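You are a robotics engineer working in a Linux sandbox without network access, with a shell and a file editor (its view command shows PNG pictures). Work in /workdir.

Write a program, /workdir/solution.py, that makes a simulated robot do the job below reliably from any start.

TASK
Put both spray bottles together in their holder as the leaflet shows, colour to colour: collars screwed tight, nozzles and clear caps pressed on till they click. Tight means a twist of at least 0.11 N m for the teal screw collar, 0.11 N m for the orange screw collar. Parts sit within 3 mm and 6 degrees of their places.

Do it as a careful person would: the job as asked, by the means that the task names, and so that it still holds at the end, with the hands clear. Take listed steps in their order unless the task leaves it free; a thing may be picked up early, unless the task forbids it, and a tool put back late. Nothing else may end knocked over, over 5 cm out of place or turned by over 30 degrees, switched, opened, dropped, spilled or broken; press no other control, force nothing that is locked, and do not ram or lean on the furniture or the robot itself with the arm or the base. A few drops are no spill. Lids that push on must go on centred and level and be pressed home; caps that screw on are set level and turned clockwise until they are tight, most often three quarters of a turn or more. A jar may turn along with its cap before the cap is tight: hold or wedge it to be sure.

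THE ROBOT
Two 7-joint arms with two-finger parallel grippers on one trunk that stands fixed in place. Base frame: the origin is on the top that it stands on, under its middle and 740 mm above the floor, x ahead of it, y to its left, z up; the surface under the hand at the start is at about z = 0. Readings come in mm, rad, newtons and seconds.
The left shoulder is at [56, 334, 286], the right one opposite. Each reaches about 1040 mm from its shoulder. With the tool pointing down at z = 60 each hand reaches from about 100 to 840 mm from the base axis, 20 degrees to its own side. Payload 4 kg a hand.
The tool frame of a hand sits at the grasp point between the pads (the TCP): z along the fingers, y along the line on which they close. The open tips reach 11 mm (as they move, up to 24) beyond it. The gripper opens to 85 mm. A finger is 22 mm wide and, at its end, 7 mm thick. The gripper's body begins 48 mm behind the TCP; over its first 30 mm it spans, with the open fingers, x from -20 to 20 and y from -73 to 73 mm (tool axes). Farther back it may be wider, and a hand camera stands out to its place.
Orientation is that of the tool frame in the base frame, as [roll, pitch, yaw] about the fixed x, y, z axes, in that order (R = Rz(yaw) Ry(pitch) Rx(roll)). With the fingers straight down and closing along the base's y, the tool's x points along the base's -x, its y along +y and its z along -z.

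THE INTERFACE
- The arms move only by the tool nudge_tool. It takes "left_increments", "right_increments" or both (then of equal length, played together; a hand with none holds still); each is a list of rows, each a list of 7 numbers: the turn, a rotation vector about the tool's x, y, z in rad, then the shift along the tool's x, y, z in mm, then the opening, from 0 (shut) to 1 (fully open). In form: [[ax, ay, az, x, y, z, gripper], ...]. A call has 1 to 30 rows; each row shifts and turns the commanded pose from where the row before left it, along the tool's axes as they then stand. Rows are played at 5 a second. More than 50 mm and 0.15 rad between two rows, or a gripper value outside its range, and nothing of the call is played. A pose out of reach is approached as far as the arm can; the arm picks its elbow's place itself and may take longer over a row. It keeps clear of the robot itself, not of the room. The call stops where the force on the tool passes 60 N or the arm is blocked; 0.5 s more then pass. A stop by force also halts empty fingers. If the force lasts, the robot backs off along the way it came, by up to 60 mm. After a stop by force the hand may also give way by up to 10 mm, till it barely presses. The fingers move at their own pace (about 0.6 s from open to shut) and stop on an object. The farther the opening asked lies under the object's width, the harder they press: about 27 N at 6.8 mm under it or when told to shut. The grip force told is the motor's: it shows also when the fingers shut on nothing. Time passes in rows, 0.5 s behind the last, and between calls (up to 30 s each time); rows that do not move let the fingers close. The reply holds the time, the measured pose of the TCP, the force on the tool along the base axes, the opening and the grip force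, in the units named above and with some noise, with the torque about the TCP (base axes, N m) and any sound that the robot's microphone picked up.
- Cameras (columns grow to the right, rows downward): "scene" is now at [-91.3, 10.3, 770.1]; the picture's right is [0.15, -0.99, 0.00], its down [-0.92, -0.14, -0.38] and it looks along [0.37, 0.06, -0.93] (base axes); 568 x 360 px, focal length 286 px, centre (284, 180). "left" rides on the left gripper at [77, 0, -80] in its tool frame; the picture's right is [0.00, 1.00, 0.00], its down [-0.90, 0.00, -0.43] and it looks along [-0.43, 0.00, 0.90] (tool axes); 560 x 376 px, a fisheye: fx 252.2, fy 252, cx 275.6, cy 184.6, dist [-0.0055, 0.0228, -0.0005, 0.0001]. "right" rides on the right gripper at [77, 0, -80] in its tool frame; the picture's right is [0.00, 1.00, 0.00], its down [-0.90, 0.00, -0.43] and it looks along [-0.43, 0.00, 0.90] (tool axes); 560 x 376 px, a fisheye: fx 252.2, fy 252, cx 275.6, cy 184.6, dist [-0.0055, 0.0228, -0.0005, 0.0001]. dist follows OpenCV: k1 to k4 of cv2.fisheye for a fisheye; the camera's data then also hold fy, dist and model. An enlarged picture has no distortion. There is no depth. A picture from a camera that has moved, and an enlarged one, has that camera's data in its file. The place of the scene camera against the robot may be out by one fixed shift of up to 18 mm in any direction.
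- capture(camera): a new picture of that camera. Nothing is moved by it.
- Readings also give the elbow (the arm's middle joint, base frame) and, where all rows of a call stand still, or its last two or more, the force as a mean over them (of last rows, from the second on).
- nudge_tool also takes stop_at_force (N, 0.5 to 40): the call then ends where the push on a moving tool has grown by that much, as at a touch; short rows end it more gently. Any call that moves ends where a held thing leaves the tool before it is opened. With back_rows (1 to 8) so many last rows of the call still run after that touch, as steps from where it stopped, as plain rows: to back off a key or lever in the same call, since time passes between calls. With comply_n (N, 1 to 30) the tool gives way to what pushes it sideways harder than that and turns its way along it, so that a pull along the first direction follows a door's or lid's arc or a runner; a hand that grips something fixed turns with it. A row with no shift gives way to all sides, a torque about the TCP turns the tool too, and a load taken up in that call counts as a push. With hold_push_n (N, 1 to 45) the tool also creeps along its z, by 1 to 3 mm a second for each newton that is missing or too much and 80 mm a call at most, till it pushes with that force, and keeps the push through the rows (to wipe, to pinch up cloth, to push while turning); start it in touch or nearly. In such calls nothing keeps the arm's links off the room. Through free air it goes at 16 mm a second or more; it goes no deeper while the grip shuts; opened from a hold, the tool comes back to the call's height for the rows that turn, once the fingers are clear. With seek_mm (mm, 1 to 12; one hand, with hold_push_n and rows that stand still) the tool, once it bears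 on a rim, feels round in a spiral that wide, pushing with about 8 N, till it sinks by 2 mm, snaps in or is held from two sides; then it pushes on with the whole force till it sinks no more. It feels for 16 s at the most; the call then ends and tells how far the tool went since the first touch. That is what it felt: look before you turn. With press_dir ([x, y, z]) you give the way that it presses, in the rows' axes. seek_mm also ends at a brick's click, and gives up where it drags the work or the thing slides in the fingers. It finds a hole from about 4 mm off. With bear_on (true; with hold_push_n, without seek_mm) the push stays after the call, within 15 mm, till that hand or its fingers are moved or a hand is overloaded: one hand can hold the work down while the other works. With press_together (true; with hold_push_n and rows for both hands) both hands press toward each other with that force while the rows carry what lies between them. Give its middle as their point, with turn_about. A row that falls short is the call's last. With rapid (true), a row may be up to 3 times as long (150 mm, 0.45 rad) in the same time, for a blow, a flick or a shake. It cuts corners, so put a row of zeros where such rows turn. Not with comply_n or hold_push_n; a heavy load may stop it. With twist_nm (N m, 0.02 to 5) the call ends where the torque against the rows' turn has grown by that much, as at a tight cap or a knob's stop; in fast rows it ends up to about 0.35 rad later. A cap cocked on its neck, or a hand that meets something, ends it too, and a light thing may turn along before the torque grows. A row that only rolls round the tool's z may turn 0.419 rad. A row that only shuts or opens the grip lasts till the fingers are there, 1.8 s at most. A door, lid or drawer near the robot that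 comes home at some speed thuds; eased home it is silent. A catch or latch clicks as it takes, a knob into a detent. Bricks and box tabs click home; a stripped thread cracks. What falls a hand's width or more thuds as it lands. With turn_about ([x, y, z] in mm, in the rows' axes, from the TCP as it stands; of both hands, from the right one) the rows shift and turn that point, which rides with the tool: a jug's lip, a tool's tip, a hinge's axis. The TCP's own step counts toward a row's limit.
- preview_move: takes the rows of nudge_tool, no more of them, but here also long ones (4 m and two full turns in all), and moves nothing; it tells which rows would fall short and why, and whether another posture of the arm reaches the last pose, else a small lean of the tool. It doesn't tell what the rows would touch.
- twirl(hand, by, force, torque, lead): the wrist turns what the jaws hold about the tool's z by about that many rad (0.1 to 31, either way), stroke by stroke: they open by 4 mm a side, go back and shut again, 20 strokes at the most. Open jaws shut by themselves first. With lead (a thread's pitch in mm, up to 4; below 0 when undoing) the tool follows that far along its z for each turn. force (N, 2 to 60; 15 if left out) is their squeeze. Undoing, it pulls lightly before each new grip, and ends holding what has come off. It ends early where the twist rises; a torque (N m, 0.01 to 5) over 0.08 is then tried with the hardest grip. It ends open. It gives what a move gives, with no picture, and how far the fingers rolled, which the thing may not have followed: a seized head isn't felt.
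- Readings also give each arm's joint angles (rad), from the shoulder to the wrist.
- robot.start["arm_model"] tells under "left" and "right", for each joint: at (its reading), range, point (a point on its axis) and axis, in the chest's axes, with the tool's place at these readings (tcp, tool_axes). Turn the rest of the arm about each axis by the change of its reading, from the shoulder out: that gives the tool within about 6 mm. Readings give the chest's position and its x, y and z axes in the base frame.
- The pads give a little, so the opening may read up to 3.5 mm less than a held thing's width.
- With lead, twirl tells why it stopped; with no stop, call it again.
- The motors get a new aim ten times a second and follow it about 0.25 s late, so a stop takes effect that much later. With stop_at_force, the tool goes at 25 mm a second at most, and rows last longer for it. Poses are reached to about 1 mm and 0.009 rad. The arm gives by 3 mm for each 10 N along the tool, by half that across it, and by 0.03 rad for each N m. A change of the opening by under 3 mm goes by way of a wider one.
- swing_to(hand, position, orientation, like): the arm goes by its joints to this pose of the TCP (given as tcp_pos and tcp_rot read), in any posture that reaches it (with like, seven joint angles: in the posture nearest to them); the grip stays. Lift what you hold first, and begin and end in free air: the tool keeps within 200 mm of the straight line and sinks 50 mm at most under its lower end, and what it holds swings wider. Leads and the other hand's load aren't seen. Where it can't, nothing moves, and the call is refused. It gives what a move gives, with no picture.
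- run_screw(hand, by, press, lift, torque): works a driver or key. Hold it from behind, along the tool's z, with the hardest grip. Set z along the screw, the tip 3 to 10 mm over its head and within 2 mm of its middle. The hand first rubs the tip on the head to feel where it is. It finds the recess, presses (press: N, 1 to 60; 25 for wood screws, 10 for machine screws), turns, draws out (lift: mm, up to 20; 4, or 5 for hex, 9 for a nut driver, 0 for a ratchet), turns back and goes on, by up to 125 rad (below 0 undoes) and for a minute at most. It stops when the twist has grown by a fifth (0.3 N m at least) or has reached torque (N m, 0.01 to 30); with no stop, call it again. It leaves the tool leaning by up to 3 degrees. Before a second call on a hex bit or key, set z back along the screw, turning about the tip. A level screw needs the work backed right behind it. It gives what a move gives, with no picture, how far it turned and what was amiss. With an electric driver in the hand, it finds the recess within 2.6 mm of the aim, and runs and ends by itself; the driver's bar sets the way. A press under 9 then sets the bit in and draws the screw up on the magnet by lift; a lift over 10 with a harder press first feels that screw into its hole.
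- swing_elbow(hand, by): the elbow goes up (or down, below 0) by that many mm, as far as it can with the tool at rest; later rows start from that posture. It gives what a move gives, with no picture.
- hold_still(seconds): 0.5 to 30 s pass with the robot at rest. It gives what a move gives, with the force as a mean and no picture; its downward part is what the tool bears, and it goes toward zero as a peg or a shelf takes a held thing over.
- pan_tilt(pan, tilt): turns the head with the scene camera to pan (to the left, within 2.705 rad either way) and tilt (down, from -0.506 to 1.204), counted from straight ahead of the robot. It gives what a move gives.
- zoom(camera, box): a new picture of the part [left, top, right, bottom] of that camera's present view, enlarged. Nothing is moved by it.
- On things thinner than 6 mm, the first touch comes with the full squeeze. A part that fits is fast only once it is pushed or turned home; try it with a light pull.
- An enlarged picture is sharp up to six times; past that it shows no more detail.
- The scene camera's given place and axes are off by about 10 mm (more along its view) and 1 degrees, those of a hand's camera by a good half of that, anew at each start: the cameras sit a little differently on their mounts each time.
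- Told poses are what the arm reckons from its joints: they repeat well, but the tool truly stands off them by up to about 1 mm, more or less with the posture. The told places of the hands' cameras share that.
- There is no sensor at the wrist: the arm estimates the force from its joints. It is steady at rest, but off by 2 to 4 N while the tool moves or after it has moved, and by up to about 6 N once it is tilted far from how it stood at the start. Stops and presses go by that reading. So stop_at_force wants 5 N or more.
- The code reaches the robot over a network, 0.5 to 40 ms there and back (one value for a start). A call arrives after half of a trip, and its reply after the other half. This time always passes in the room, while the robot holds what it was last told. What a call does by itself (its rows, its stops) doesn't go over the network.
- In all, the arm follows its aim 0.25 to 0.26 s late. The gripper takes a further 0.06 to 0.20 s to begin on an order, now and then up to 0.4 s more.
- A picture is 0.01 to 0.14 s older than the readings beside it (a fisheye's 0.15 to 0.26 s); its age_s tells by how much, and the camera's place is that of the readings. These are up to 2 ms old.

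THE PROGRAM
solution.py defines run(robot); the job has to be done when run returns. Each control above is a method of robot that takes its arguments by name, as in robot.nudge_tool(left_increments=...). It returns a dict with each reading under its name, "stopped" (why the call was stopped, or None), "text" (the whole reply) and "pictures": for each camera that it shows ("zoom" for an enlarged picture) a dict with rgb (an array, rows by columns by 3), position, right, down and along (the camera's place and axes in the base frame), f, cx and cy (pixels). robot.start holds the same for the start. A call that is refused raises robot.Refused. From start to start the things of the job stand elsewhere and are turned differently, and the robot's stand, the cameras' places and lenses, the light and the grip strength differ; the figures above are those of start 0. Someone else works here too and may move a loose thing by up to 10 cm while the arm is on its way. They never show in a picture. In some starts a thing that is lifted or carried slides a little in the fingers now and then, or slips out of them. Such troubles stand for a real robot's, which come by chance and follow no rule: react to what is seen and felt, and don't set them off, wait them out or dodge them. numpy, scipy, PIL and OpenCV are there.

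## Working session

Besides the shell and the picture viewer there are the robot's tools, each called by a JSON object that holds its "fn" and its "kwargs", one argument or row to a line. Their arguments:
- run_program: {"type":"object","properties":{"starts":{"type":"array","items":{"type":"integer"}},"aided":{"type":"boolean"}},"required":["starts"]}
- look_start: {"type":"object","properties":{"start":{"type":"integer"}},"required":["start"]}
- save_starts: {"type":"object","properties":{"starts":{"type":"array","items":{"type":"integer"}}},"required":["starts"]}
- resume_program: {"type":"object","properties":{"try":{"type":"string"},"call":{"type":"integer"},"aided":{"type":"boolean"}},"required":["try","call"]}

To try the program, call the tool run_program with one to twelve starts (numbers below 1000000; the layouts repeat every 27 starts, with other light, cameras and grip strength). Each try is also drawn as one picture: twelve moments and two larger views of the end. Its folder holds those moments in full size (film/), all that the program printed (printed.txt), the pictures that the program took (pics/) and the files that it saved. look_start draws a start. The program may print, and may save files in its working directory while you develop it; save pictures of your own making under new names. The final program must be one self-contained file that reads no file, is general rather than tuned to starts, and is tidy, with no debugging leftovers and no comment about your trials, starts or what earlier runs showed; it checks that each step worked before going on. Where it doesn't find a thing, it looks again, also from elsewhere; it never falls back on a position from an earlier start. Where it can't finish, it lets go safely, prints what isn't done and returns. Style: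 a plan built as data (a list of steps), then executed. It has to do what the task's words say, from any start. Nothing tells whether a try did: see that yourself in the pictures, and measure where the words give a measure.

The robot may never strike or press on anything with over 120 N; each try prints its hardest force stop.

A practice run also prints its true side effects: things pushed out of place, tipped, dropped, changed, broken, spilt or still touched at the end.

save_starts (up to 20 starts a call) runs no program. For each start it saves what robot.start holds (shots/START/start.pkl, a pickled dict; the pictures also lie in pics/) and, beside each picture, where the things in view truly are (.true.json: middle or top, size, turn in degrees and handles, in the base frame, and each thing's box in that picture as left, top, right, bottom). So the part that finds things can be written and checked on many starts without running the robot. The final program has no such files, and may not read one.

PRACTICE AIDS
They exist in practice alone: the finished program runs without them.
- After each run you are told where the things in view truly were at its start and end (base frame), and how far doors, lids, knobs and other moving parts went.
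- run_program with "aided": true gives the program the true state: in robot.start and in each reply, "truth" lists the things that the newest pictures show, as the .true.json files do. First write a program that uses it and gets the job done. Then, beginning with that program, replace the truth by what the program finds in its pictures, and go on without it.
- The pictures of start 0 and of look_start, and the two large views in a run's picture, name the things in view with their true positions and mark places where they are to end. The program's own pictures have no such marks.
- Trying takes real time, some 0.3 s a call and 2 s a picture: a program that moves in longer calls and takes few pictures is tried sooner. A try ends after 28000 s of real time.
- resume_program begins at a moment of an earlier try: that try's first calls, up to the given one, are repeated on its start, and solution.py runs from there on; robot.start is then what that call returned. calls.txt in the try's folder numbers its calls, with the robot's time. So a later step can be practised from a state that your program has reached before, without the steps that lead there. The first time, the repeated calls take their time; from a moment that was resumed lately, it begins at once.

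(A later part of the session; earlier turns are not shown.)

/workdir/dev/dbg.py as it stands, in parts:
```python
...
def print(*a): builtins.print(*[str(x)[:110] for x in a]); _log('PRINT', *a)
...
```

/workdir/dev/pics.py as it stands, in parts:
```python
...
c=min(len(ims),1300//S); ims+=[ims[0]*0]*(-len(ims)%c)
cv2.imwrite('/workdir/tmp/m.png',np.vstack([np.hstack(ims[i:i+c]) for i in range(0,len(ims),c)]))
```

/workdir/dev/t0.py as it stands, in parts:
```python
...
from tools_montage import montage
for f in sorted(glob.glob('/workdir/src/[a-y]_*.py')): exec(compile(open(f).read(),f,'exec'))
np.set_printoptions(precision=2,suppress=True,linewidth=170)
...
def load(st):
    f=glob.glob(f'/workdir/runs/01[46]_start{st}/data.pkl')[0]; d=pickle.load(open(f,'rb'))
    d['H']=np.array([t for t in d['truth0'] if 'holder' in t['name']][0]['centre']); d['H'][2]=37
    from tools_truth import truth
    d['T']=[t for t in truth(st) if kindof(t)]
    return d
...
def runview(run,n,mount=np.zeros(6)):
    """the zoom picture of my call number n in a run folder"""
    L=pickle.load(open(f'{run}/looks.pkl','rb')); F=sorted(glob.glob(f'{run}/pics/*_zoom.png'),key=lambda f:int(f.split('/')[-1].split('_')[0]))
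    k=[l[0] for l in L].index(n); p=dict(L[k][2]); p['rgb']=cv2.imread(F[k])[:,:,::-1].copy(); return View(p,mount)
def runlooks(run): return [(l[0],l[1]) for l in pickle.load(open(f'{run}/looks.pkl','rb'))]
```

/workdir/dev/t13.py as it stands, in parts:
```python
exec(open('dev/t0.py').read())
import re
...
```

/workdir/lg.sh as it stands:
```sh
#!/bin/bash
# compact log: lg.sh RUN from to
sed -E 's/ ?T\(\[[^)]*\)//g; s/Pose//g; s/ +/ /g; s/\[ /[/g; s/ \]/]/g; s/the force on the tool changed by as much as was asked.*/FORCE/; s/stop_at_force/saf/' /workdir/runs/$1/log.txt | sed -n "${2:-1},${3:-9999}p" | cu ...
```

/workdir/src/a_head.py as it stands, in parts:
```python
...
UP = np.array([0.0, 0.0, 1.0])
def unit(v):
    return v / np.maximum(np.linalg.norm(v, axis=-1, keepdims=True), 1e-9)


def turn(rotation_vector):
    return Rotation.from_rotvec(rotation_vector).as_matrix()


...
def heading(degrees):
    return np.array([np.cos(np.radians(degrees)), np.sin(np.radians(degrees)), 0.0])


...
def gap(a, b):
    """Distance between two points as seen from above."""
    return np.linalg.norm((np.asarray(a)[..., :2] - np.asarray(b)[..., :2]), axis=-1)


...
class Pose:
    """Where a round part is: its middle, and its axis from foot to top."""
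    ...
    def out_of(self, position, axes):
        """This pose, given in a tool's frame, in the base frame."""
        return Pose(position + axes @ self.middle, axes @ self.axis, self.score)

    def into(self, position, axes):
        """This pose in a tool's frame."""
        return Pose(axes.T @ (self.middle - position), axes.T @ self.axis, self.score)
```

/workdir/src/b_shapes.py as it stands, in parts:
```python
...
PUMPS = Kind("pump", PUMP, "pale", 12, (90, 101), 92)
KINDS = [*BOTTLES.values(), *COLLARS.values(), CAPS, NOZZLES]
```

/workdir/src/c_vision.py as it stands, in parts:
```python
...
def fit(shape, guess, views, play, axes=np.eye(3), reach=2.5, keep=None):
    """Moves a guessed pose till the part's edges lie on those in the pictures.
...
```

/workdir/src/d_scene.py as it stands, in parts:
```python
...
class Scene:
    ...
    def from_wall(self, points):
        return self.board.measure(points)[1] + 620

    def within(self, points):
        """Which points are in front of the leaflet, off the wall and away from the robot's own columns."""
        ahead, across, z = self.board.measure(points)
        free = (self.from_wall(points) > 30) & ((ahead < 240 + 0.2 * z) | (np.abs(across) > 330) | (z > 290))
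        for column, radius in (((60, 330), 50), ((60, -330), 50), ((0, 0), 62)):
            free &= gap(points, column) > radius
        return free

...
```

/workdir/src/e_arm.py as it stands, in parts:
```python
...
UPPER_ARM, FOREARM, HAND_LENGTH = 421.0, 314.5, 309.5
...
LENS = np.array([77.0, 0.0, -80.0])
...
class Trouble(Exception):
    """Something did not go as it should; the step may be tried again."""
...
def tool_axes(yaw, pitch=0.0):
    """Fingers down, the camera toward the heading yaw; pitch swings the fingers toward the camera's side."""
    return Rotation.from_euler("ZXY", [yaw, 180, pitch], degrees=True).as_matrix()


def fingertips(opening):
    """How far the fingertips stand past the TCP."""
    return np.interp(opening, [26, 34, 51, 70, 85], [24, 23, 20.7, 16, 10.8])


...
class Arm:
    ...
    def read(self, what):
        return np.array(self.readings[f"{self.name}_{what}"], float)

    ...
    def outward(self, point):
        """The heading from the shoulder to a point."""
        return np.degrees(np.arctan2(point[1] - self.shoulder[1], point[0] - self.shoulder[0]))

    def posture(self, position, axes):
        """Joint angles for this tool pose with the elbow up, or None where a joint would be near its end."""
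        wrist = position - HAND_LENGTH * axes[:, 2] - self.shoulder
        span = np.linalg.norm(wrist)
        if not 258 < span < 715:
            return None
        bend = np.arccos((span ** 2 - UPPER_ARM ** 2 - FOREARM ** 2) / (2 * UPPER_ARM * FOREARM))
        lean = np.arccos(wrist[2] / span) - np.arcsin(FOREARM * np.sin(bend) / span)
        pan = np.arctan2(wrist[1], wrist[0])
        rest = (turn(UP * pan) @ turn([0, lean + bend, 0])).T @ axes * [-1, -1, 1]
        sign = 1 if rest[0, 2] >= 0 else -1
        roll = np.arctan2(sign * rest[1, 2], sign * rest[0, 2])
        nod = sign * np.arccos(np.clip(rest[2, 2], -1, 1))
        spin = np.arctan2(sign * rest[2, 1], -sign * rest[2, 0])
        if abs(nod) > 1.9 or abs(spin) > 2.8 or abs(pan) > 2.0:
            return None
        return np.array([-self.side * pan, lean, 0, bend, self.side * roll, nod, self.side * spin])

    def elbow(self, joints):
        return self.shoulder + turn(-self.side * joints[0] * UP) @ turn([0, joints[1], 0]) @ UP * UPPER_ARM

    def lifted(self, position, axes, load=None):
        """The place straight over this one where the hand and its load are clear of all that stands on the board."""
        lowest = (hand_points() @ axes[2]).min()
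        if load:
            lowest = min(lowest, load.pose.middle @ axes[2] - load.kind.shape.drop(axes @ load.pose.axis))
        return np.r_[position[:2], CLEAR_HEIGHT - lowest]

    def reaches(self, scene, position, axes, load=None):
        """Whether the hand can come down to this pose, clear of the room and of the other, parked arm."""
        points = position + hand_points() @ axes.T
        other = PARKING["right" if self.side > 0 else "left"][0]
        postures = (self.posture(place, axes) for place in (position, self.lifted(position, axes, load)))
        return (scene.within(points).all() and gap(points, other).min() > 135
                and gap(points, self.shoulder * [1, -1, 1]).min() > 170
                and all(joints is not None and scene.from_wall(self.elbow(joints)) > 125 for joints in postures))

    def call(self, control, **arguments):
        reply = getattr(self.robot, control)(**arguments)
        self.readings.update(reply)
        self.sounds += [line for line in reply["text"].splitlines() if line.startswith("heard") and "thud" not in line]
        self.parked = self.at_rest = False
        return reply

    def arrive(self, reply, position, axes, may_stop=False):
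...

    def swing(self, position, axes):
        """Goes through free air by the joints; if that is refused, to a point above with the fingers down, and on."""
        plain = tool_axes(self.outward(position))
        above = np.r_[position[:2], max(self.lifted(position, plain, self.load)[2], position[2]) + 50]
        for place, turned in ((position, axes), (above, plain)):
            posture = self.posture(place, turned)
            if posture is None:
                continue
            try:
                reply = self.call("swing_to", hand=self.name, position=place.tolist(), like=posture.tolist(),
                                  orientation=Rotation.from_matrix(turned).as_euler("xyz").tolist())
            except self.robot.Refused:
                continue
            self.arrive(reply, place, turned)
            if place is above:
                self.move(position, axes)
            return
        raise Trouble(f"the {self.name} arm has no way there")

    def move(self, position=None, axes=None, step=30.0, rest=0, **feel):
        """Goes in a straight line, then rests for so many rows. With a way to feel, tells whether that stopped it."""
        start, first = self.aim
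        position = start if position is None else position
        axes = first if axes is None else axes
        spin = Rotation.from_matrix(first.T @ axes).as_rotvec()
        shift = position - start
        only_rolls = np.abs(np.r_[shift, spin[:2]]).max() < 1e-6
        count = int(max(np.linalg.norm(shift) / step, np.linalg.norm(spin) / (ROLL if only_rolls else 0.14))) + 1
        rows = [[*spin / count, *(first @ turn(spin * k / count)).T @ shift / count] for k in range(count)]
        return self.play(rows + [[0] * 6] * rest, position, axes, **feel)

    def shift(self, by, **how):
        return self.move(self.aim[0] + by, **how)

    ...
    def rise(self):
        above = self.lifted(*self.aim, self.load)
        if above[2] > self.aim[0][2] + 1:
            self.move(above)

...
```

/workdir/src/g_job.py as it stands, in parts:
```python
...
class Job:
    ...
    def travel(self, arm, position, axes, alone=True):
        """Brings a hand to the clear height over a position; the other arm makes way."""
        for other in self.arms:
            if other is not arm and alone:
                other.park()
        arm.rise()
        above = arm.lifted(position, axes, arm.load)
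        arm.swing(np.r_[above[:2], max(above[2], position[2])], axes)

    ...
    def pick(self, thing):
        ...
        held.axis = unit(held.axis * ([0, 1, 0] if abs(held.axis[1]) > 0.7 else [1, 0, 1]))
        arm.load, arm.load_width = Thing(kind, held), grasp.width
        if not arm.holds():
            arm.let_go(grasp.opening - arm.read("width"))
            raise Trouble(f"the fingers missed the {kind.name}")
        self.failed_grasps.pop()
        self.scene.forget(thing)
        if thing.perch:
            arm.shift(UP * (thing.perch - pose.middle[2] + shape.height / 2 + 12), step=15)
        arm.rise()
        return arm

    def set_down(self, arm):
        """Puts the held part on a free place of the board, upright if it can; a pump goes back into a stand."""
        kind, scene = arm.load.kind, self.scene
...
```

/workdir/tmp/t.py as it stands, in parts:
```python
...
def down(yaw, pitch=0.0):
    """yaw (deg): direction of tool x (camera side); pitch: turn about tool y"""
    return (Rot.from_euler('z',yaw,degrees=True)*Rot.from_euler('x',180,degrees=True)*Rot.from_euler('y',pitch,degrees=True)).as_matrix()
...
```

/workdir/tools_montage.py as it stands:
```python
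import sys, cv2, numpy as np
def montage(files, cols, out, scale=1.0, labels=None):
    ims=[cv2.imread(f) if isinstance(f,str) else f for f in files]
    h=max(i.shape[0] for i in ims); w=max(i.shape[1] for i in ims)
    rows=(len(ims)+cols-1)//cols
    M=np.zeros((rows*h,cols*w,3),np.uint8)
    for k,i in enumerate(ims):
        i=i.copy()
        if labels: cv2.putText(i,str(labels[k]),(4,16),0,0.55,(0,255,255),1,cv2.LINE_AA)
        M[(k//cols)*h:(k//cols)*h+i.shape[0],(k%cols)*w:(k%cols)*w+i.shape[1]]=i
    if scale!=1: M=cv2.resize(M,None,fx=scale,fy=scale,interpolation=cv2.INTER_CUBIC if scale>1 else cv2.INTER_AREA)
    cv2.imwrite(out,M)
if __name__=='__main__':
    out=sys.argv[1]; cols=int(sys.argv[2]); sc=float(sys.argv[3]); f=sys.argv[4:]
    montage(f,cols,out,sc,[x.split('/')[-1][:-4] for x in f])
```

```bash
cd /workdir && ./lg.sh 032_start38 1 9999 175 | sed -n '/STEP put a pump into the teal/,/PRINT put a pump into the orange/p' | grep -v "\(left\|right\) \[.*g 0\.[0-9]" | grep -v "inspect pump.*t0.0 h0 s0.00) m1.00 -> None" | head -24; ./lg.sh 032_start38 1 9999 175 | sed -n '/STEP set the teal collar/,/STEP screw the teal/p' | grep "NEWPOS\|PRINT\|heard\|lastlook" | head
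```

```text
 282.5 #172 === STEP put a pump into the teal bottle real 427
 296.2 #179 inspect pump ([362.75 394.59 68.] t0.0 h0 s0.00) m1.00 -> pump ([363.97 394.17 67.52] t0.2 h119 s0.70) m1.00
 296.2 #179 choose_grasp Grasp(left [363.85 394.39 128.52] x[0.97 0.26 0.] z[0. -0. -1.] o29 c6)
 301.0 #183 lastlook ([363.95 394.01 67.52] t0.2 h119 s0.68) shift [-0.01 -0.16 -0.]
 305.7 #187 left [363.6 394.5 128.4] F [0.7, -0.8, 2.9] w 11.5 g 26.9 
 316.3 #195 look_at_stack left teal Top64.0 ([287.1 189.12 63.78] t0.3 h-20 s0.68)
 316.3 #196 look_at_load ([0.34 0. 60.88] t179.8 h-180 s0.68) -> ([0.31 0.13 67.72] t171.9 h180 s0.35) world ([290.93 190.06 228.38] t8.3 h-162 s0.35)
 320.2 #199 left [296.6 192. 226.9] F [1.1, 0.3, 0.7] w 11.5 g 27.1 {'saf': 7} ["stopped in row 5 (left hand): FORCE
 324.4 #203 left [295.5 193. 214.4] F [0.6, 0.0, 0.6] w 11.5 g 27.2 {'saf': 7} ["stopped in row 6 (left hand): FORCE
 328.5 #207 left [297.3 190.3 205.1] F [1.4, 0.3, 2.8] w 11.5 g 27.5 {'saf': 7} ["stopped in row 6 (left hand): FORCE
 334.7 #211 left [296. 194. 155.4] F [-1.5, -1.6, 3.2] w 11.5 g 27.1 {'saf': 7} ["stopped in row 17 (left hand): FORCE
 334.7 #211 insert False
 335.6 #212 NEWPOS pump with dip tube [216. 236. 18.] 84 125.0
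 336.8 #213 NEWPOS pump with dip tube [211. 236. 11.] 79 117.0
 343.2 #220 look_at_stack left teal Top124.0 ([289.15 189.33 124.02] t0.4 h81 s0.32)
 351.5 #226 look_at_stack left teal Top124.0 ([289.17 189.26 123.58] t1.3 h74 s0.34)
 351.5 #226 PRINT put a pump into the teal bottle: the pump does not sit right on the teal stack
 359.1 #232 look_at_stack left teal Top124.0 ([295.15 190.81 126.54] t0.5 h-71 s0.30)
 367.1 #238 look_at_stack left teal Top124.0 ([289.15 189.39 123.47] t1.9 h51 s0.34)
 382.9 #246 inspect pump ([364.86 -105.41 68.] t0.0 h0 s0.00) m1.00 -> pump ([364.1 -104.87 68.05] t0.1 h52 s0.75) m1.00
 382.9 #246 choose_grasp Grasp(right [364.19 -104.75 129.05] x[0.87 0.5 -0.] z[-0. -0. -1.] o29 c8)
 388.2 #250 lastlook ([364.35 -105.11 68.05] t0.1 h52 s0.73) shift [0.25 -0.25 -0.]
 393.0 #254 right [364.6 -105.3 129.] F [-0.7, -0.4, 0.2] w 12.1 g 25.8 
 403.3 #262 look_at_stack right teal Top64.0 ([289.06 189.71 63.99] t0.3 h80 s0.79)
1239.6 #605 lastlook ([427.24 178.31 20.] t0.0 h-9 s0.75) shift [0.08 0.08 0.]
1249.2 #611 NEWPOS teal screw collar [391. 113. 20.] 0 -74.0
1249.2 #611 left [307.2 186. 208.3] F [-0.5, -1.2, 1.6] w 18.4 g 0.0 ['heard: thud', 'stopped (left hand): the held thing left the tool; the commanded pose is now the measured
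1249.2 #611 PRINT set the teal collar on the teal bottle: the teal collar has left the fingers
1308.3 #643 lastlook ([389.89 112.29 20.] t0.0 h-27 s0.75) shift [0.13 -0.08 0.]
```

```bash
cd /workdir && ./lg.sh 032_start37 1 9999 185 | sed -n '/STEP press a nozzle onto the teal/,/STEP press a cap/p' | grep "inspect\|lastlook\|choose_grasp" | sed -n '1,3p;7,12p'; ./lg.sh 032_start40 1 9999 190 | sed -n '/STEP stand the teal/,/STEP stand the orange/p' | grep "PRINT\|saf\|resting\|look_at_load" | head -12; ./lg.sh 032_start30 1 9999 190 | sed -n '/STEP stand the orange/,/STEP put/p' | grep "PRINT\|NEWPOS\|heard\|inspect\|choose" | head -12
```

```text
 824.5 #551 inspect nozzle ([335.12 171.31 15.03] t0.3 h-55 s0.73) m0.61 -> nozzle ([335.41 170.87 15.5] t0.0 h175 s0.81) m1.00
 824.5 #551 choose_grasp Grasp(left [335.41 170.87 35.5] x[0.87 -0.5 0.] z[0. -0. -1.] o32 c6)
 830.2 #555 lastlook ([336.21 170.97 15.5] t0.0 h176 s0.05) shift [0.8 0.1 -0.]
 897.4 #606 inspect nozzle ([267.87 475.49 6.54] t176.9 h-76 s0.67) m0.43 -> None
 914.1 #613 inspect nozzle ([179.32 -13.81 16.19] t89.6 h-2 s0.40) m0.30 -> None
 952.0 #629 inspect nozzle ([267.71 475.85 6.41] t178.6 h-120 s0.67) m0.42 -> None
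 969.1 #636 inspect nozzle ([306.25 485.02 7.36] t91.2 h87 s0.46) m0.29 -> nozzle ([266.73 476.95 6.5] t180.0 h145 s0.67) m1.00
 969.1 #636 choose_grasp Grasp(left [272.14 486.33 27.78] x[0.43 0.75 -0.5] z[-0.25 -0.43 -0.87] o32 c265)
 981.0 #640 lastlook ([266.64 476.94 6.5] t180.0 h144 s0.12) shift [-0.09 -0. -0.]
 120.2 #65 right [181.7 -321.4 27.6] F [-0.6, -0.7, 2.0] w 51.2 g 0.0 {'saf': 8} 
 124.6 #69 look_at_load ([-13.56 0. 19.87] t59.9 h-180 s0.73) -> ([-13.56 0. 19.87] t59.9 h-180 s0.73) world ([160.1 -321.44 198.13] t89.9 h-180 s0.73)
 124.6 #69 choose_resting_place [[251.07 -206.08 36.46] [0.23 -0.44 -0.87] teal bottle ([261.08 -225.3 26.] t90.0 h-62 s0.00) m2.00]
 134.8 #75 right [251.2 -205. 47.2] F [-2.0, 2.1, 0.8] w 34.1 g 26.5 {'saf': 6} ["stopped in row 3 (right hand): FORCE
 134.8 #75 PRINT stand the teal bottle in the teal ring: something is in the way of the teal bottle
 137.5 #78 look_at_load ([-13.56 0. 19.87] t59.9 h-180 s0.73) -> ([-14.75 -0.13 13.6] t52.0 h-180 s0.38) world ([260.73 -223.69 202.89] t98.4 h-62 s0.38)
 137.5 #78 choose_resting_place [[414.92 7.71 38.71] [-0.29 -0.28 -0.91] teal bottle ([401.07 -5.3 26.] t90.0 h-136 s0.00) m2.00]
 148.3 #84 right [416.1 8.5 47.3] F [-2.1, -0.7, -0.6] w 33.5 g 26.3 {'saf': 6} ["stopped in row 7 (right hand): FORCE
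 148.3 #84 PRINT stand the teal bottle in the teal ring: something is in the way of the teal bottle
 150.9 #87 look_at_load ([-14.75 -0.13 13.6] t52.0 h-180 s0.38) -> ([-14.75 -0.07 18.02] t49.8 h-180 s0.47) world ([399. -7.08 199.7] t106.3 h-136 s0.47)
 150.9 #87 choose_resting_place [[450.07 -165.45 38.74] [-0.21 -0.46 -0.87] teal bottle ([441.07 -185.29 26.] t90.0 h-114 s0.00) m2.00]
 159.3 #92 right [450.6 -165.7 42.4] F [-2.0, 1.1, 2.7] w 33.5 g 26.5 {'saf': 6} ["stopped in row 7 (right hand): FORCE
 153.2 #94 inspect orange bottle ([392.6 166.31 57.7] t0.3 h60 s0.53) m0.36 -> orange bottle ([393.1 165.6 58.] t0.0 h-81 s0.75) m1.00
 153.2 #94 choose_grasp Grasp(left [393.1 165.6 88.] x[0.87 -0.5 -0.] z[-0. 0. -1.] o51 c8)
 157.7 #96 NEWPOS orange sock [529. 562. 4.] None None
 169.2 #104 NEWPOS orange spray bottle [330. 100. 58.] 0 135.0
 169.2 #104 PRINT stand the orange bottle in the orange ring: the orange bottle has left the fingers
 221.4 #132 inspect orange bottle ([329.61 100.14 57.78] t0.1 h-138 s0.65) m0.42 -> orange bottle ([329.86 99.47 58.] t0.0 h-146 s0.72) m1.00
 221.4 #132 choose_grasp Grasp(left [329.86 99.47 88.] x[0.71 -0.71 0.] z[0. 0. -1.] o51 c7)
```

```bash
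cd /workdir && grep "#196 \|#195 " runs/032_start38/log.txt | sed -E 's/.*(world Pose\([^)]*\))/\1/' | cut -c1-200; grep "#69 look\|#78 look\|#87 look" runs/032_start40/log.txt | sed -E 's/.*(world Pose\([^)]*\))/\1/' | cut -c1-200; python3 - <<'E'
exec(open('dev/t0.py').read())
ims=[]
for run,n in (('032_start38',196),('032_start38',220),('032_start44',274),('032_start40',69),('032_start40',78),('032_start37',640),('032_start37',636),('032_start37',555)):
    v=runview('runs/'+run,n); im=cv2.resize(v.rgb[:,:,::-1],(330,330)); im=(255*(im/255.)**0.7).astype(np.uint8); cv2.putText(im,'%s %d'%(run[-2:],n),(3,14),0,0.5,(0,255,255),1); ims.append(im)
cv2.imwrite('tmp/m.png',np.vstack([np.hstack(ims[:4]),np.hstack(ims[4:])]))
E
```

```text
 316.3 #195 look_at_stack  left teal Top64.0 Pose([287.1  189.12  63.78] t0.3 h-20 s0.68) T([289.0, 190.0, 64.0] t0) T([290.0, 101.0, 64.0] t0) T([365.0, -105.0, 68.0] t0) T([292.0, 190.0, 236.0] t0) 
world Pose([290.93 190.06 228.38] t8.3 h-162 s0.35)T([365.0, -105.0, 68.0] t0) T([292.0, 190.0, 236.0] t0)
world Pose([ 160.1  -321.44  198.13] t89.9 h-180 s0.73)T([162.0, -321.0, 196.0] t116) T([460.0, 123.0, 58.0] t0)
world Pose([ 260.73 -223.69  202.89] t98.4 h-62 s0.38)T([261.0, -224.0, 196.0] t111) T([460.0, 123.0, 58.0] t0)
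world Pose([399.    -7.08 199.7 ] t106.3 h-136 s0.47)T([400.0, -6.0, 198.0] t109) T([460.0, 123.0, 58.0] t0)
```

View /workdir/tmp/m.png

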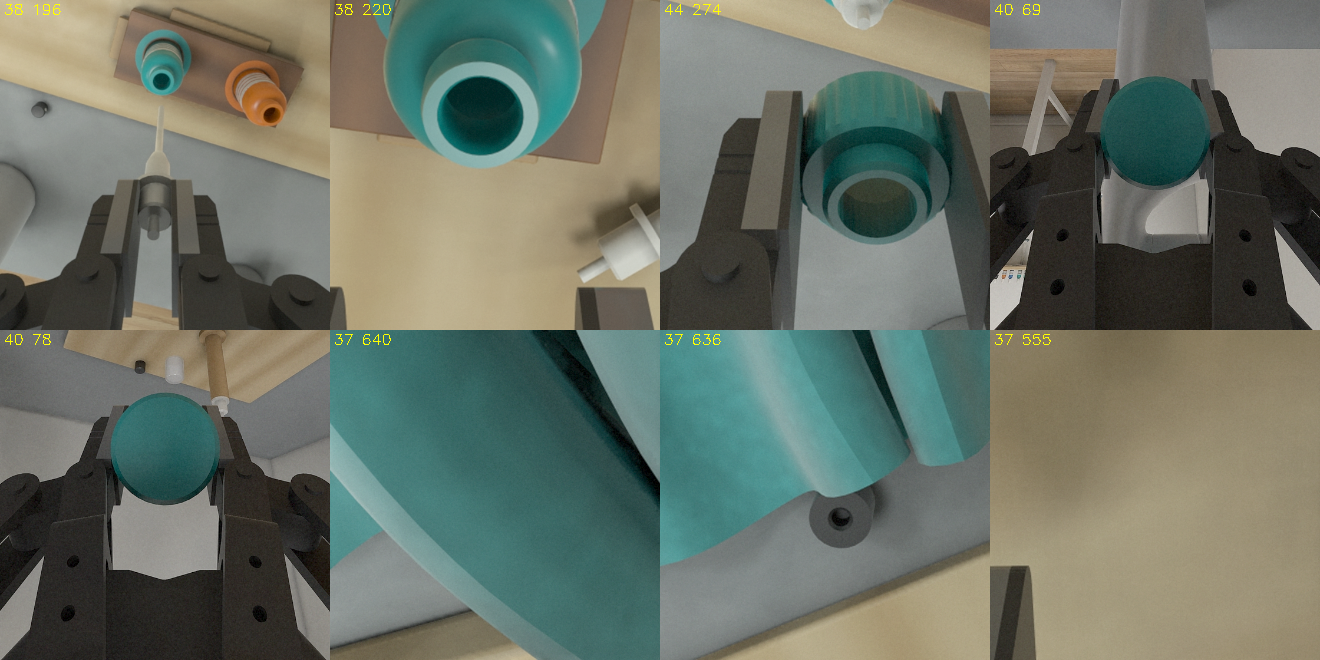

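```bash
cd /workdir && cat > dev/sub.py <<'E'
def sub(f, a, b):
    s=open(f).read(); assert s.count(a)==1,(f,a,s.count(a)); open(f,'w').write(s.replace(a,b))
def between(f, a, z, b):
    s=open(f).read(); assert s.count(a)==1,(f,a,s.count(a)); i=s.index(a); j=s.index(z,i+1); open(f,'w').write(s[:i]+b+s[j:])
A,B,C,D,E,F,G=['/workdir/src/'+n+'.py' for n in 'a_head b_shapes c_vision d_scene e_arm f_grasp g_job'.split()]
E
python3 - <<'EE'
exec(open('dev/sub.py').read())
between(E,'    def posture(self, position, axes):','    def elbow(','''    def postures(self, position, axes):
        """The joint angles for this tool pose with the elbow up and no joint near its end, the straightest wrist first."""
        wrist = position - HAND_LENGTH * axes[:, 2] - self.shoulder
        span, pan = np.linalg.norm(wrist), np.arctan2(wrist[1], wrist[0])
        if not 258 < span < 715 or abs(pan) > 2.0:
            return []
        bend = np.arccos((span ** 2 - UPPER_ARM ** 2 - FOREARM ** 2) / (2 * UPPER_ARM * FOREARM))
        lean = np.arccos(wrist[2] / span) - np.arcsin(FOREARM * np.sin(bend) / span)
        rest = (turn(UP * pan) @ turn([0, lean + bend, 0])).T @ axes * [-1, -1, 1]
        found = []
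        for sign in (1, -1) if rest[0, 2] >= 0 else (-1, 1):
            roll = np.arctan2(sign * rest[1, 2], sign * rest[0, 2])
            nod = sign * np.arccos(np.clip(rest[2, 2], -1, 1))
            spin = np.arctan2(sign * rest[2, 1], -sign * rest[2, 0])
            if abs(roll) < 2.2 and abs(nod) < 1.9 and abs(spin) < 2.7:
                found.append(np.array([-self.side * pan, lean, 0, bend, self.side * roll, nod, self.side * spin]))
        return found

    def posture(self, position, axes, onward):
        """Joint angles for this tool pose from which the hand can go straight to the position onward, or None."""
        ends = self.postures(onward, axes)
        return next((joints for joints in self.postures(position, axes)
                     if any(np.abs(joints - end).max() < 1.2 for end in ends)), None)

    def tool_at(self, joints):
        """Where the tool is at these joint angles."""
        model = self.readings["arm_model"][self.name]
        position, axes = np.array(model["tcp"]), np.array(model["tool_axes"]).T
        for point, axis, change in reversed(list(zip(model["point"], model["axis"], joints - model["at"]))):
            turned = turn(np.array(axis) * change)
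            position, axes = point + turned @ (position - point), turned @ axes
        return position + self.readings["chest position"], axes

''')
between(E,'        postures = (self.posture(place, axes) for place','    def call(','''        if not (scene.within(points).all() and gap(points, other).min() > 135
                and gap(points, self.shoulder * [1, -1, 1]).min() > 170):
            return False
        above = self.lifted(position, axes, load)
        postures = self.posture(position, axes, above), self.posture(above, axes, position)
        return all(joints is not None and scene.from_wall(self.elbow(joints)) > 125 for joints in postures)

''')
between(E,'    def swing(self, position, axes):','    def move(','''    def dip(self, joints):
        """How far the hand or its load would sink under the clear height on a swing to these joint angles."""
        way = [self.tool_at(between) for between in np.linspace(self.read("joint angles"), joints, 15)]
        return max(self.lifted(position, axes, self.load)[2] - position[2] for position, axes in way)

    def swing(self, position, axes, onward=None):
        """Goes by the joints, as high up as that needs; failing that, by way of a point above with the fingers down."""
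        start = self.aim[0]
        for turned, over in product((axes, tool_axes(self.outward(position))), (0, 40, 80, 120, 170)):
            place = position + UP * over
            joints = self.posture(place, turned, position if onward is None else onward) if turned is axes \\
                else self.posture(place, turned, place)
            if joints is None:
                continue
            if self.dip(joints) > 12 and self.aim[0][2] < start[2] + over - 5:
                self.move(start + UP * over)
            if self.dip(joints) > 12:
                continue
            try:
                reply = self.call("swing_to", hand=self.name, position=place.tolist(), like=joints.tolist(),
                                  orientation=Rotation.from_matrix(turned).as_euler("xyz").tolist())
            except self.robot.Refused:
                continue
            self.arrive(reply, place, turned)
            if over or turned is not axes:
                self.move(position, axes)
            return
        raise Trouble(f"the {self.name} arm has no way there")

''')
sub(G,'arm.swing(np.r_[above[:2], max(above[2], position[2])], axes)','arm.swing(np.r_[above[:2], max(above[2], position[2])], axes, position)')
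EE
grep -n "self.travel(" src/g_job.py; sed -n '/    def rise/,/    def look/p' src/e_arm.py
```

```text
105:            self.travel(arm, point, tool_axes(arm.outward(point)))
113:        self.travel(arm, np.r_[rings.mean(0)[:2], 240], tool_axes(0))
148:        self.travel(arm, position, turns[0])
220:                self.travel(arm, guess.middle, axes, alone)
254:        self.travel(arm, grasp.position, grasp.axes)
289:        self.travel(arm, position, axes)
412:        self.travel(arm, position, axes)
    def rise(self):
        above = self.lifted(*self.aim, self.load)
        if above[2] > self.aim[0][2] + 1:
            self.move(above)

    def park(self):
        if not self.parked:
            position, yaw = PARKING[self.name]
            self.rise()
            self.swing(position, tool_axes(yaw))
            self.parked = True

    def look(self, point, half):
```

```bash
cd /workdir && python3 - <<'EE'
exec(open('dev/sub.py').read())
sub(G,"self.travel(arm, guess.middle, axes, alone)","self.travel(arm, arm.lifted(guess.middle, axes, arm.load), axes, alone)")
sub(G,'''            arm.shift(UP * (thing.perch - pose.middle[2] + shape.height / 2 + 12), step=15)
        arm.rise()
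        return arm
''','''            arm.shift(UP * (thing.perch - pose.middle[2] + shape.height / 2 + 12), step=15)
        ends = pose.middle + np.outer([-0.5, 0.5], pose.axis) * shape.height
        arm.rise(sum(unit((pose.middle - one.shoulder) * [1, 1, 0]) * max(90 - gap(ends, one.shoulder).min(), 0)
                     for one in self.arms))
        return arm
''')
sub(E,'''    def rise(self):
        above = self.lifted(*self.aim, self.load)
''','''    def rise(self, aside=0.0):
        above = self.lifted(*self.aim, self.load) + aside
''')
EE
cat > dev/t14.py <<'E'
# in-hand looks of earlier runs, offline
exec(open('dev/t0.py').read())
import re
K={k.name:k for k in KINDS+[PUMPS]}
def cases(pref):
  for run in sorted(glob.glob('runs/%s*'%pref)):
    st=pickle.load(open(sorted(glob.glob(run+'/state_*.pkl'))[0],'rb')); mounts=dict(zip(('left','right'),st[2])); cam=dict(runlooks(run)); P={}
    for l in open(run+'/elbow.txt'):
        a=[np.array(x.split(),float) for x in re.findall(r'\[([^\]]*)\]',l)]; P[int(l.split()[0])]=(l.split()[2],a[0])
    kind=None
    for l in open(run+'/log.txt'):
        m=re.search(r'inspect .* -> (.*?) Pose',l)
        if m: kind=K[m[1]]
        if 'look_at_load' not in l: continue
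        n=int(l.split()[1][1:]); v=runview(run,n,mounts[cam[n]])
        ps=re.findall(r'Pose\(\[([^\]]*)\] t([\d.]+) h(\S+) s([\d.]+)',l)
        def pose(m): t=np.radians(float(m[1])); return Pose(np.array(m[0].split(),float),UP*np.cos(t)+np.sin(t)*heading(float(m[2])))
        held,after,world=map(pose,ps[:3])
        pos=[P[k][1] for k in sorted(P) if k<n and P[k][0]==cam[n]][-1]
        # tool axes from the picture's told camera: the zoom's axes are turned, so use the joints' rpy
        rpy=[np.array(re.findall(r'\[([^\]]*)\]',x)[1].split(),float) for x in open(run+'/elbow.txt') if int(x.split()[0])<n and x.split()[2]==cam[n]][-1]
        R=Rotation.from_euler('xyz',rpy).as_matrix()
        for _ in range(2):
            R=Rotation.align_vectors([world.axis,unit(v.told[0]-pos),R[:,1]],[after.axis,unit(LENS),[0,1,0]],[1,1,0.05])[0].as_matrix()
        pos=world.middle-R@after.middle
        T=[(np.array(eval(m[0])),m[1]) for m in re.findall(r'T\((\[[^\]]*\]) t(\w+)',l)]
        t=min(T,key=lambda t:np.linalg.norm(t[0]-world.middle)) if T else None
        yield run[-2:],n,kind,held,pos,R,v,t
E
cat >> src/c_vision.py <<'E'
E
cat > dev/t15.py <<'E'
exec(open('dev/t14.py').read())
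def in_hand(shape, held, width, position, axes, view):
    tips = fingertips(width)
    def shows(points):
        x, y, z = ((points - position) @ axes).T
        return (np.abs(y) < width / 2 - 0.6) | (z - 1.3 * (11 - x) > tips)
    pivot = held.middle + held.axis * ((UP * (tips - 6) - held.middle) @ held.axis)
    def best(swings):
        poses = []
        for slid, swung in product((0, 2.5, -2.5, 5, -5, 8), swings):
            turned = turn([0, swung, 0])
            guess = Pose(pivot + UP * slid + turned @ (held.middle - pivot), turned @ held.axis).out_of(position, axes)
            loose = 0.03 if swung else 0.006
            poses.append(fit(shape, guess, [view], [0.2 + 15 * loose, 0.4, 2, 0.012, loose, 0.006], axes, 1.5, shows))
        return max(poses, key=lambda pose: pose.score - 0.008*abs((pose.into(position,axes).middle-held.middle)[2]))
    return best((0,)), best([s for s in np.arange(-0.5,0.51,0.1) if abs(s)>0.01])
for run,n,kind,held,pos,R,v,t in cases(sys.argv[1]):
    if len(sys.argv)>2 and int(run)%2!=int(sys.argv[2]): continue
    a,b=in_hand(kind.shape,held,kind.width if abs(held.axis[1])<0.7 else kind.shape.height,pos,R,v); e=held.out_of(pos,R)
    if t is None: continue
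    print(run,n,kind.name[-6:],'true dz%+.1f t%s(%.0f)'%(e.middle[2]-t[0][2],t[1],e.tilt),'| dz%+.1f s%.2f'%(e.middle[2]-a.middle[2],a.score),'| t%.0f s%.2f'%(b.tilt,b.score))
E
(python3 dev/t15.py 032 0 > tmp/o0.txt & python3 dev/t15.py 032 1 > tmp/o1.txt; wait); cat tmp/o0.txt tmp/o1.txt | sort -k3,3 -s | awk '{printf "%s;  ", $0; if (NR%2==0) print ""}' | sed 's/true //g; s/ | /|/g'
```

```text
30 74 bottle dz-0.1 t1(1)|dz+0.5 s0.67|t4 s0.45;  30 148 bottle dz-0.5 t0(0)|dz+0.1 s0.48|t6 s0.44;  
38 69 bottle dz-0.3 t90(90)|dz-0.5 s0.65|t96 s0.60;  38 95 bottle dz-0.3 t90(90)|dz-0.4 s0.57|t84 s0.46;  
38 125 bottle dz-0.5 t1(1)|dz-3.0 s0.39|t11 s0.43;  38 160 bottle dz-0.3 t1(0)|dz-0.0 s0.45|t17 s0.46;  
40 69 bottle dz+2.1 t116(90)|dz-0.0 s0.15|t119 s0.72;  40 78 bottle dz+0.8 t111(91)|dz-2.5 s0.21|t114 s0.74;  
40 87 bottle dz+5.7 t109(104)|dz+2.3 s0.30|t109 s0.70;  40 125 bottle dz+0.1 t90(90)|dz+0.6 s0.60|t95 s0.46;  
40 155 bottle dz+0.0 t0(0)|dz+0.6 s0.75|t6 s0.53;  40 191 bottle dz+0.1 t0(0)|dz+0.4 s0.74|t5 s0.53;  
44 74 bottle dz+0.2 t0(0)|dz+0.6 s0.67|t4 s0.48;  44 105 bottle dz-0.1 t0(0)|dz+0.5 s0.67|t5 s0.44;  
44 135 bottle dz-0.3 t1(0)|dz-0.2 s0.58|t5 s0.50;  50 74 bottle dz-0.5 t0(0)|dz+0.6 s0.74|t6 s0.51;  
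50 110 bottle dz-0.1 t0(0)|dz+0.6 s0.70|t5 s0.52;  27 69 bottle dz-0.2 t90(90)|dz-0.0 s0.57|t100 s0.46;  
27 95 bottle dz-0.1 t90(90)|dz+0.1 s0.26|t96 s0.35;  27 122 bottle dz+0.1 t90(90)|dz-0.0 s0.53|t94 s0.55;  
27 153 bottle dz-0.2 t0(0)|dz+0.3 s0.73|t6 s0.54;  27 188 bottle dz-0.2 t1(0)|dz-0.1 s0.73|t6 s0.50;  
37 74 bottle dz+0.0 t1(0)|dz+0.8 s0.57|t5 s0.54;  37 110 bottle dz+0.2 t0(1)|dz-0.0 s0.48|t11 s0.43;  
41 74 bottle dz+0.2 t0(0)|dz+0.8 s0.70|t6 s0.45;  41 105 bottle dz-0.5 t0(1)|dz+0.1 s0.67|t6 s0.41;  
41 135 bottle dz+0.0 t0(0)|dz+0.7 s0.67|t5 s0.58;  30 638 cap dz-0.7 t0(0)|dz-0.2 s0.60|t5 s0.51;  
30 669 cap dz-0.2 t0(1)|dz-1.1 s0.69|t2 s0.64;  30 835 cap dz-0.7 t0(0)|dz-0.5 s0.66|t5 s0.58;  
30 865 cap dz-0.7 t0(0)|dz-0.8 s0.75|t3 s0.65;  38 794 cap dz-1.0 t1(0)|dz-0.7 s0.63|t4 s0.55;  
40 608 cap dz-0.7 t0(0)|dz-0.7 s0.61|t3 s0.47;  40 652 cap dz-0.5 t0(0)|dz-0.0 s0.68|t3 s0.55;  
44 797 cap dz+0.3 t91(90)|dz-0.4 s0.38|t96 s0.33;  44 823 cap dz-0.6 t90(90)|dz-0.1 s0.49|t95 s0.35;  
44 853 cap dz-2.4 t1(1)|dz-3.6 s0.66|t2 s0.60;  44 904 cap dz-1.3 t1(0)|dz-2.4 s0.60|t3 s0.61;  
44 955 cap dz-0.9 t0(1)|dz-1.7 s0.68|t2 s0.61;  44 1006 cap dz-0.8 t0(0)|dz-1.7 s0.64|t3 s0.62;  
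44 1057 cap dz-0.7 t0(0)|dz-1.4 s0.68|t3 s0.60;  44 1096 cap dz+0.0 t0(0)|dz-0.7 s0.68|t3 s0.60;  
44 1147 cap dz-1.0 t0(0)|dz-1.1 s0.70|t3 s0.63;  44 1198 cap dz-0.9 t2(1)|dz-1.5 s0.59|t3 s0.55;  
44 1249 cap dz-0.8 t0(0)|dz-1.2 s0.70|t3 s0.60;  44 1300 cap dz-0.9 t0(0)|dz-1.5 s0.69|t3 s0.63;  
50 582 cap dz-0.5 t0(0)|dz-0.9 s0.74|t2 s0.67;  50 618 cap dz-0.2 t0(0)|dz-0.6 s0.59|t2 s0.57;  
27 623 cap dz-1.2 t0(0)|dz-1.0 s0.70|t3 s0.59;  27 673 cap dz-0.9 t0(0)|dz-1.1 s0.62|t2 s0.60;  
37 831 cap dz-0.3 t91(91)|dz-1.1 s0.57|t103 s0.54;  37 857 cap dz-0.7 t89(90)|dz+0.1 s0.29|t101 s0.36;  
37 887 cap dz-4.1 t0(1)|dz-4.7 s0.64|t3 s0.61;  41 648 cap dz-0.1 t0(0)|dz-0.6 s0.55|t2 s0.52;  
41 692 cap dz-0.4 t0(1)|dz-1.1 s0.69|t1 s0.66;  30 297 collar dz+0.1 t0(0)|dz-0.0 s0.46|t6 s0.40;  
30 350 collar dz-1.3 t1(1)|dz-0.9 s0.58|t11 s0.57;  30 464 collar dz-0.3 t2(0)|dz+0.0 s0.57|t11 s0.51;  
38 655 collar dz-4.4 t1(0)|dz-4.9 s0.60|t10 s0.56;  40 330 collar dz-0.8 t0(0)|dz-0.6 s0.62|t6 s0.60;  
40 435 collar dz-0.8 t0(0)|dz-0.5 s0.65|t5 s0.61;  44 274 collar dz-0.1 t0(0)|dz-1.7 s0.54|t11 s0.59;  
44 500 collar dz-1.8 t1(0)|dz-2.5 s0.43|t11 s0.60;  50 244 collar dz-2.6 t32(30)|dz+0.3 s0.51|t27 s0.49;  
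50 274 collar dz-1.2 t0(0)|dz-0.6 s0.61|t3 s0.60;  50 356 collar dz-2.4 t23(20)|dz-0.4 s0.53|t24 s0.58;  
50 386 collar dz-0.9 t0(0)|dz-0.1 s0.61|t12 s0.58;  27 326 collar dz+0.1 t0(0)|dz-0.4 s0.62|t3 s0.61;  
27 431 collar dz-1.2 t1(0)|dz+0.3 s0.50|t7 s0.59;  37 248 collar dz-0.8 t0(0)|dz+0.4 s0.61|t11 s0.58;  
37 348 collar dz-0.8 t2(1)|dz-0.2 s0.44|t11 s0.50;  41 293 collar dz+0.0 t0(1)|dz-0.1 s0.53|t12 s0.53;  
41 323 collar dz-0.2 t0(0)|dz+1.7 s0.50|t10 s0.52;  41 422 collar dz+0.2 t0(0)|dz-0.1 s0.65|t5 s0.63;  
41 452 collar dz-0.9 t0(0)|dz-0.7 s0.62|t3 s0.61;  30 563 nozzle dz+0.5 t0(0)|dz+0.8 s0.77|t4 s0.70;  
30 599 nozzle dz-3.3 t0(0)|dz-3.0 s0.83|t3 s0.71;  38 758 nozzle dz-1.4 t1(1)|dz-0.5 s0.84|t3 s0.66;  
40 538 nozzle dz-1.5 t0(0)|dz-0.8 s0.78|t4 s0.69;  40 573 nozzle dz-0.2 t0(0)|dz+0.2 s0.80|t3 s0.77;  
44 731 nozzle dz-1.3 t2(1)|dz-1.1 s0.74|t4 s0.71;  44 766 nozzle dz+0.0 t0(0)|dz+0.6 s0.79|t3 s0.73;  
50 486 nozzle dz-0.4 t0(0)|dz-0.2 s0.79|t3 s0.74;  50 517 nozzle dz-1.2 t0(0)|dz-0.6 s0.84|t2 s0.80;  
50 547 nozzle dz-1.6 t3(0)|dz-0.9 s0.79|t7 s0.69;  27 526 nozzle dz-1.1 t0(0)|dz-0.6 s0.81|t3 s0.72;  
27 557 nozzle dz-0.0 t0(0)|dz+0.3 s0.87|t2 s0.79;  27 587 nozzle dz-0.8 t0(1)|dz-1.2 s0.79|t4 s0.74;  
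37 591 nozzle dz-1.6 t1(1)|dz-2.1 s0.69|t4 s0.61;  41 547 nozzle dz-0.6 t0(0)|dz-0.7 s0.88|t1 s0.86;  
41 577 nozzle dz+0.1 t0(1)|dz+1.1 s0.82|t3 s0.67;  41 613 nozzle dz-0.9 t0(0)|dz+0.2 s0.78|t4 s0.74;  
30 184 pump dz-0.2 t1(0)|dz+0.3 s0.44|t5 s0.38;  30 236 pump dz-0.1 t1(0)|dz+0.7 s0.55|t5 s0.40;  
38 196 pump dz-0.8 t0(1)|dz+1.1 s0.38|t4 s0.38;  38 263 pump dz-0.1 t0(0)|dz+0.9 s0.57|t5 s0.47;  
40 227 pump dz-0.8 t0(0)|dz-0.1 s0.38|t5 s0.36;  40 279 pump dz-0.4 t1(0)|dz+0.5 s0.53|t5 s0.49;  
44 171 pump dz+0.7 t0(1)|dz+0.5 s0.44|t5 s0.36;  44 223 pump dz-0.4 t1(0)|dz-0.3 s0.46|t5 s0.36;  
50 146 pump dz-1.1 t0(0)|dz-0.2 s0.56|t5 s0.47;  50 198 pump dz-0.0 t0(0)|dz+0.3 s0.49|t5 s0.46;  
27 224 pump dz+0.1 t0(0)|dz+0.2 s0.55|t5 s0.38;  27 276 pump dz-0.7 t0(0)|dz-0.7 s0.57|t6 s0.48;  
37 146 pump dz+0.1 t1(1)|dz+0.9 s0.39|t7 s0.35;  37 198 pump dz-0.4 t1(0)|dz+1.3 s0.53|t5 s0.42;  
41 171 pump dz+0.1 t0(1)|dz+1.2 s0.40|t4 s0.44;  41 223 pump dz-1.1 t0(0)|dz+0.3 s0.53|t5 s0.39;  
```

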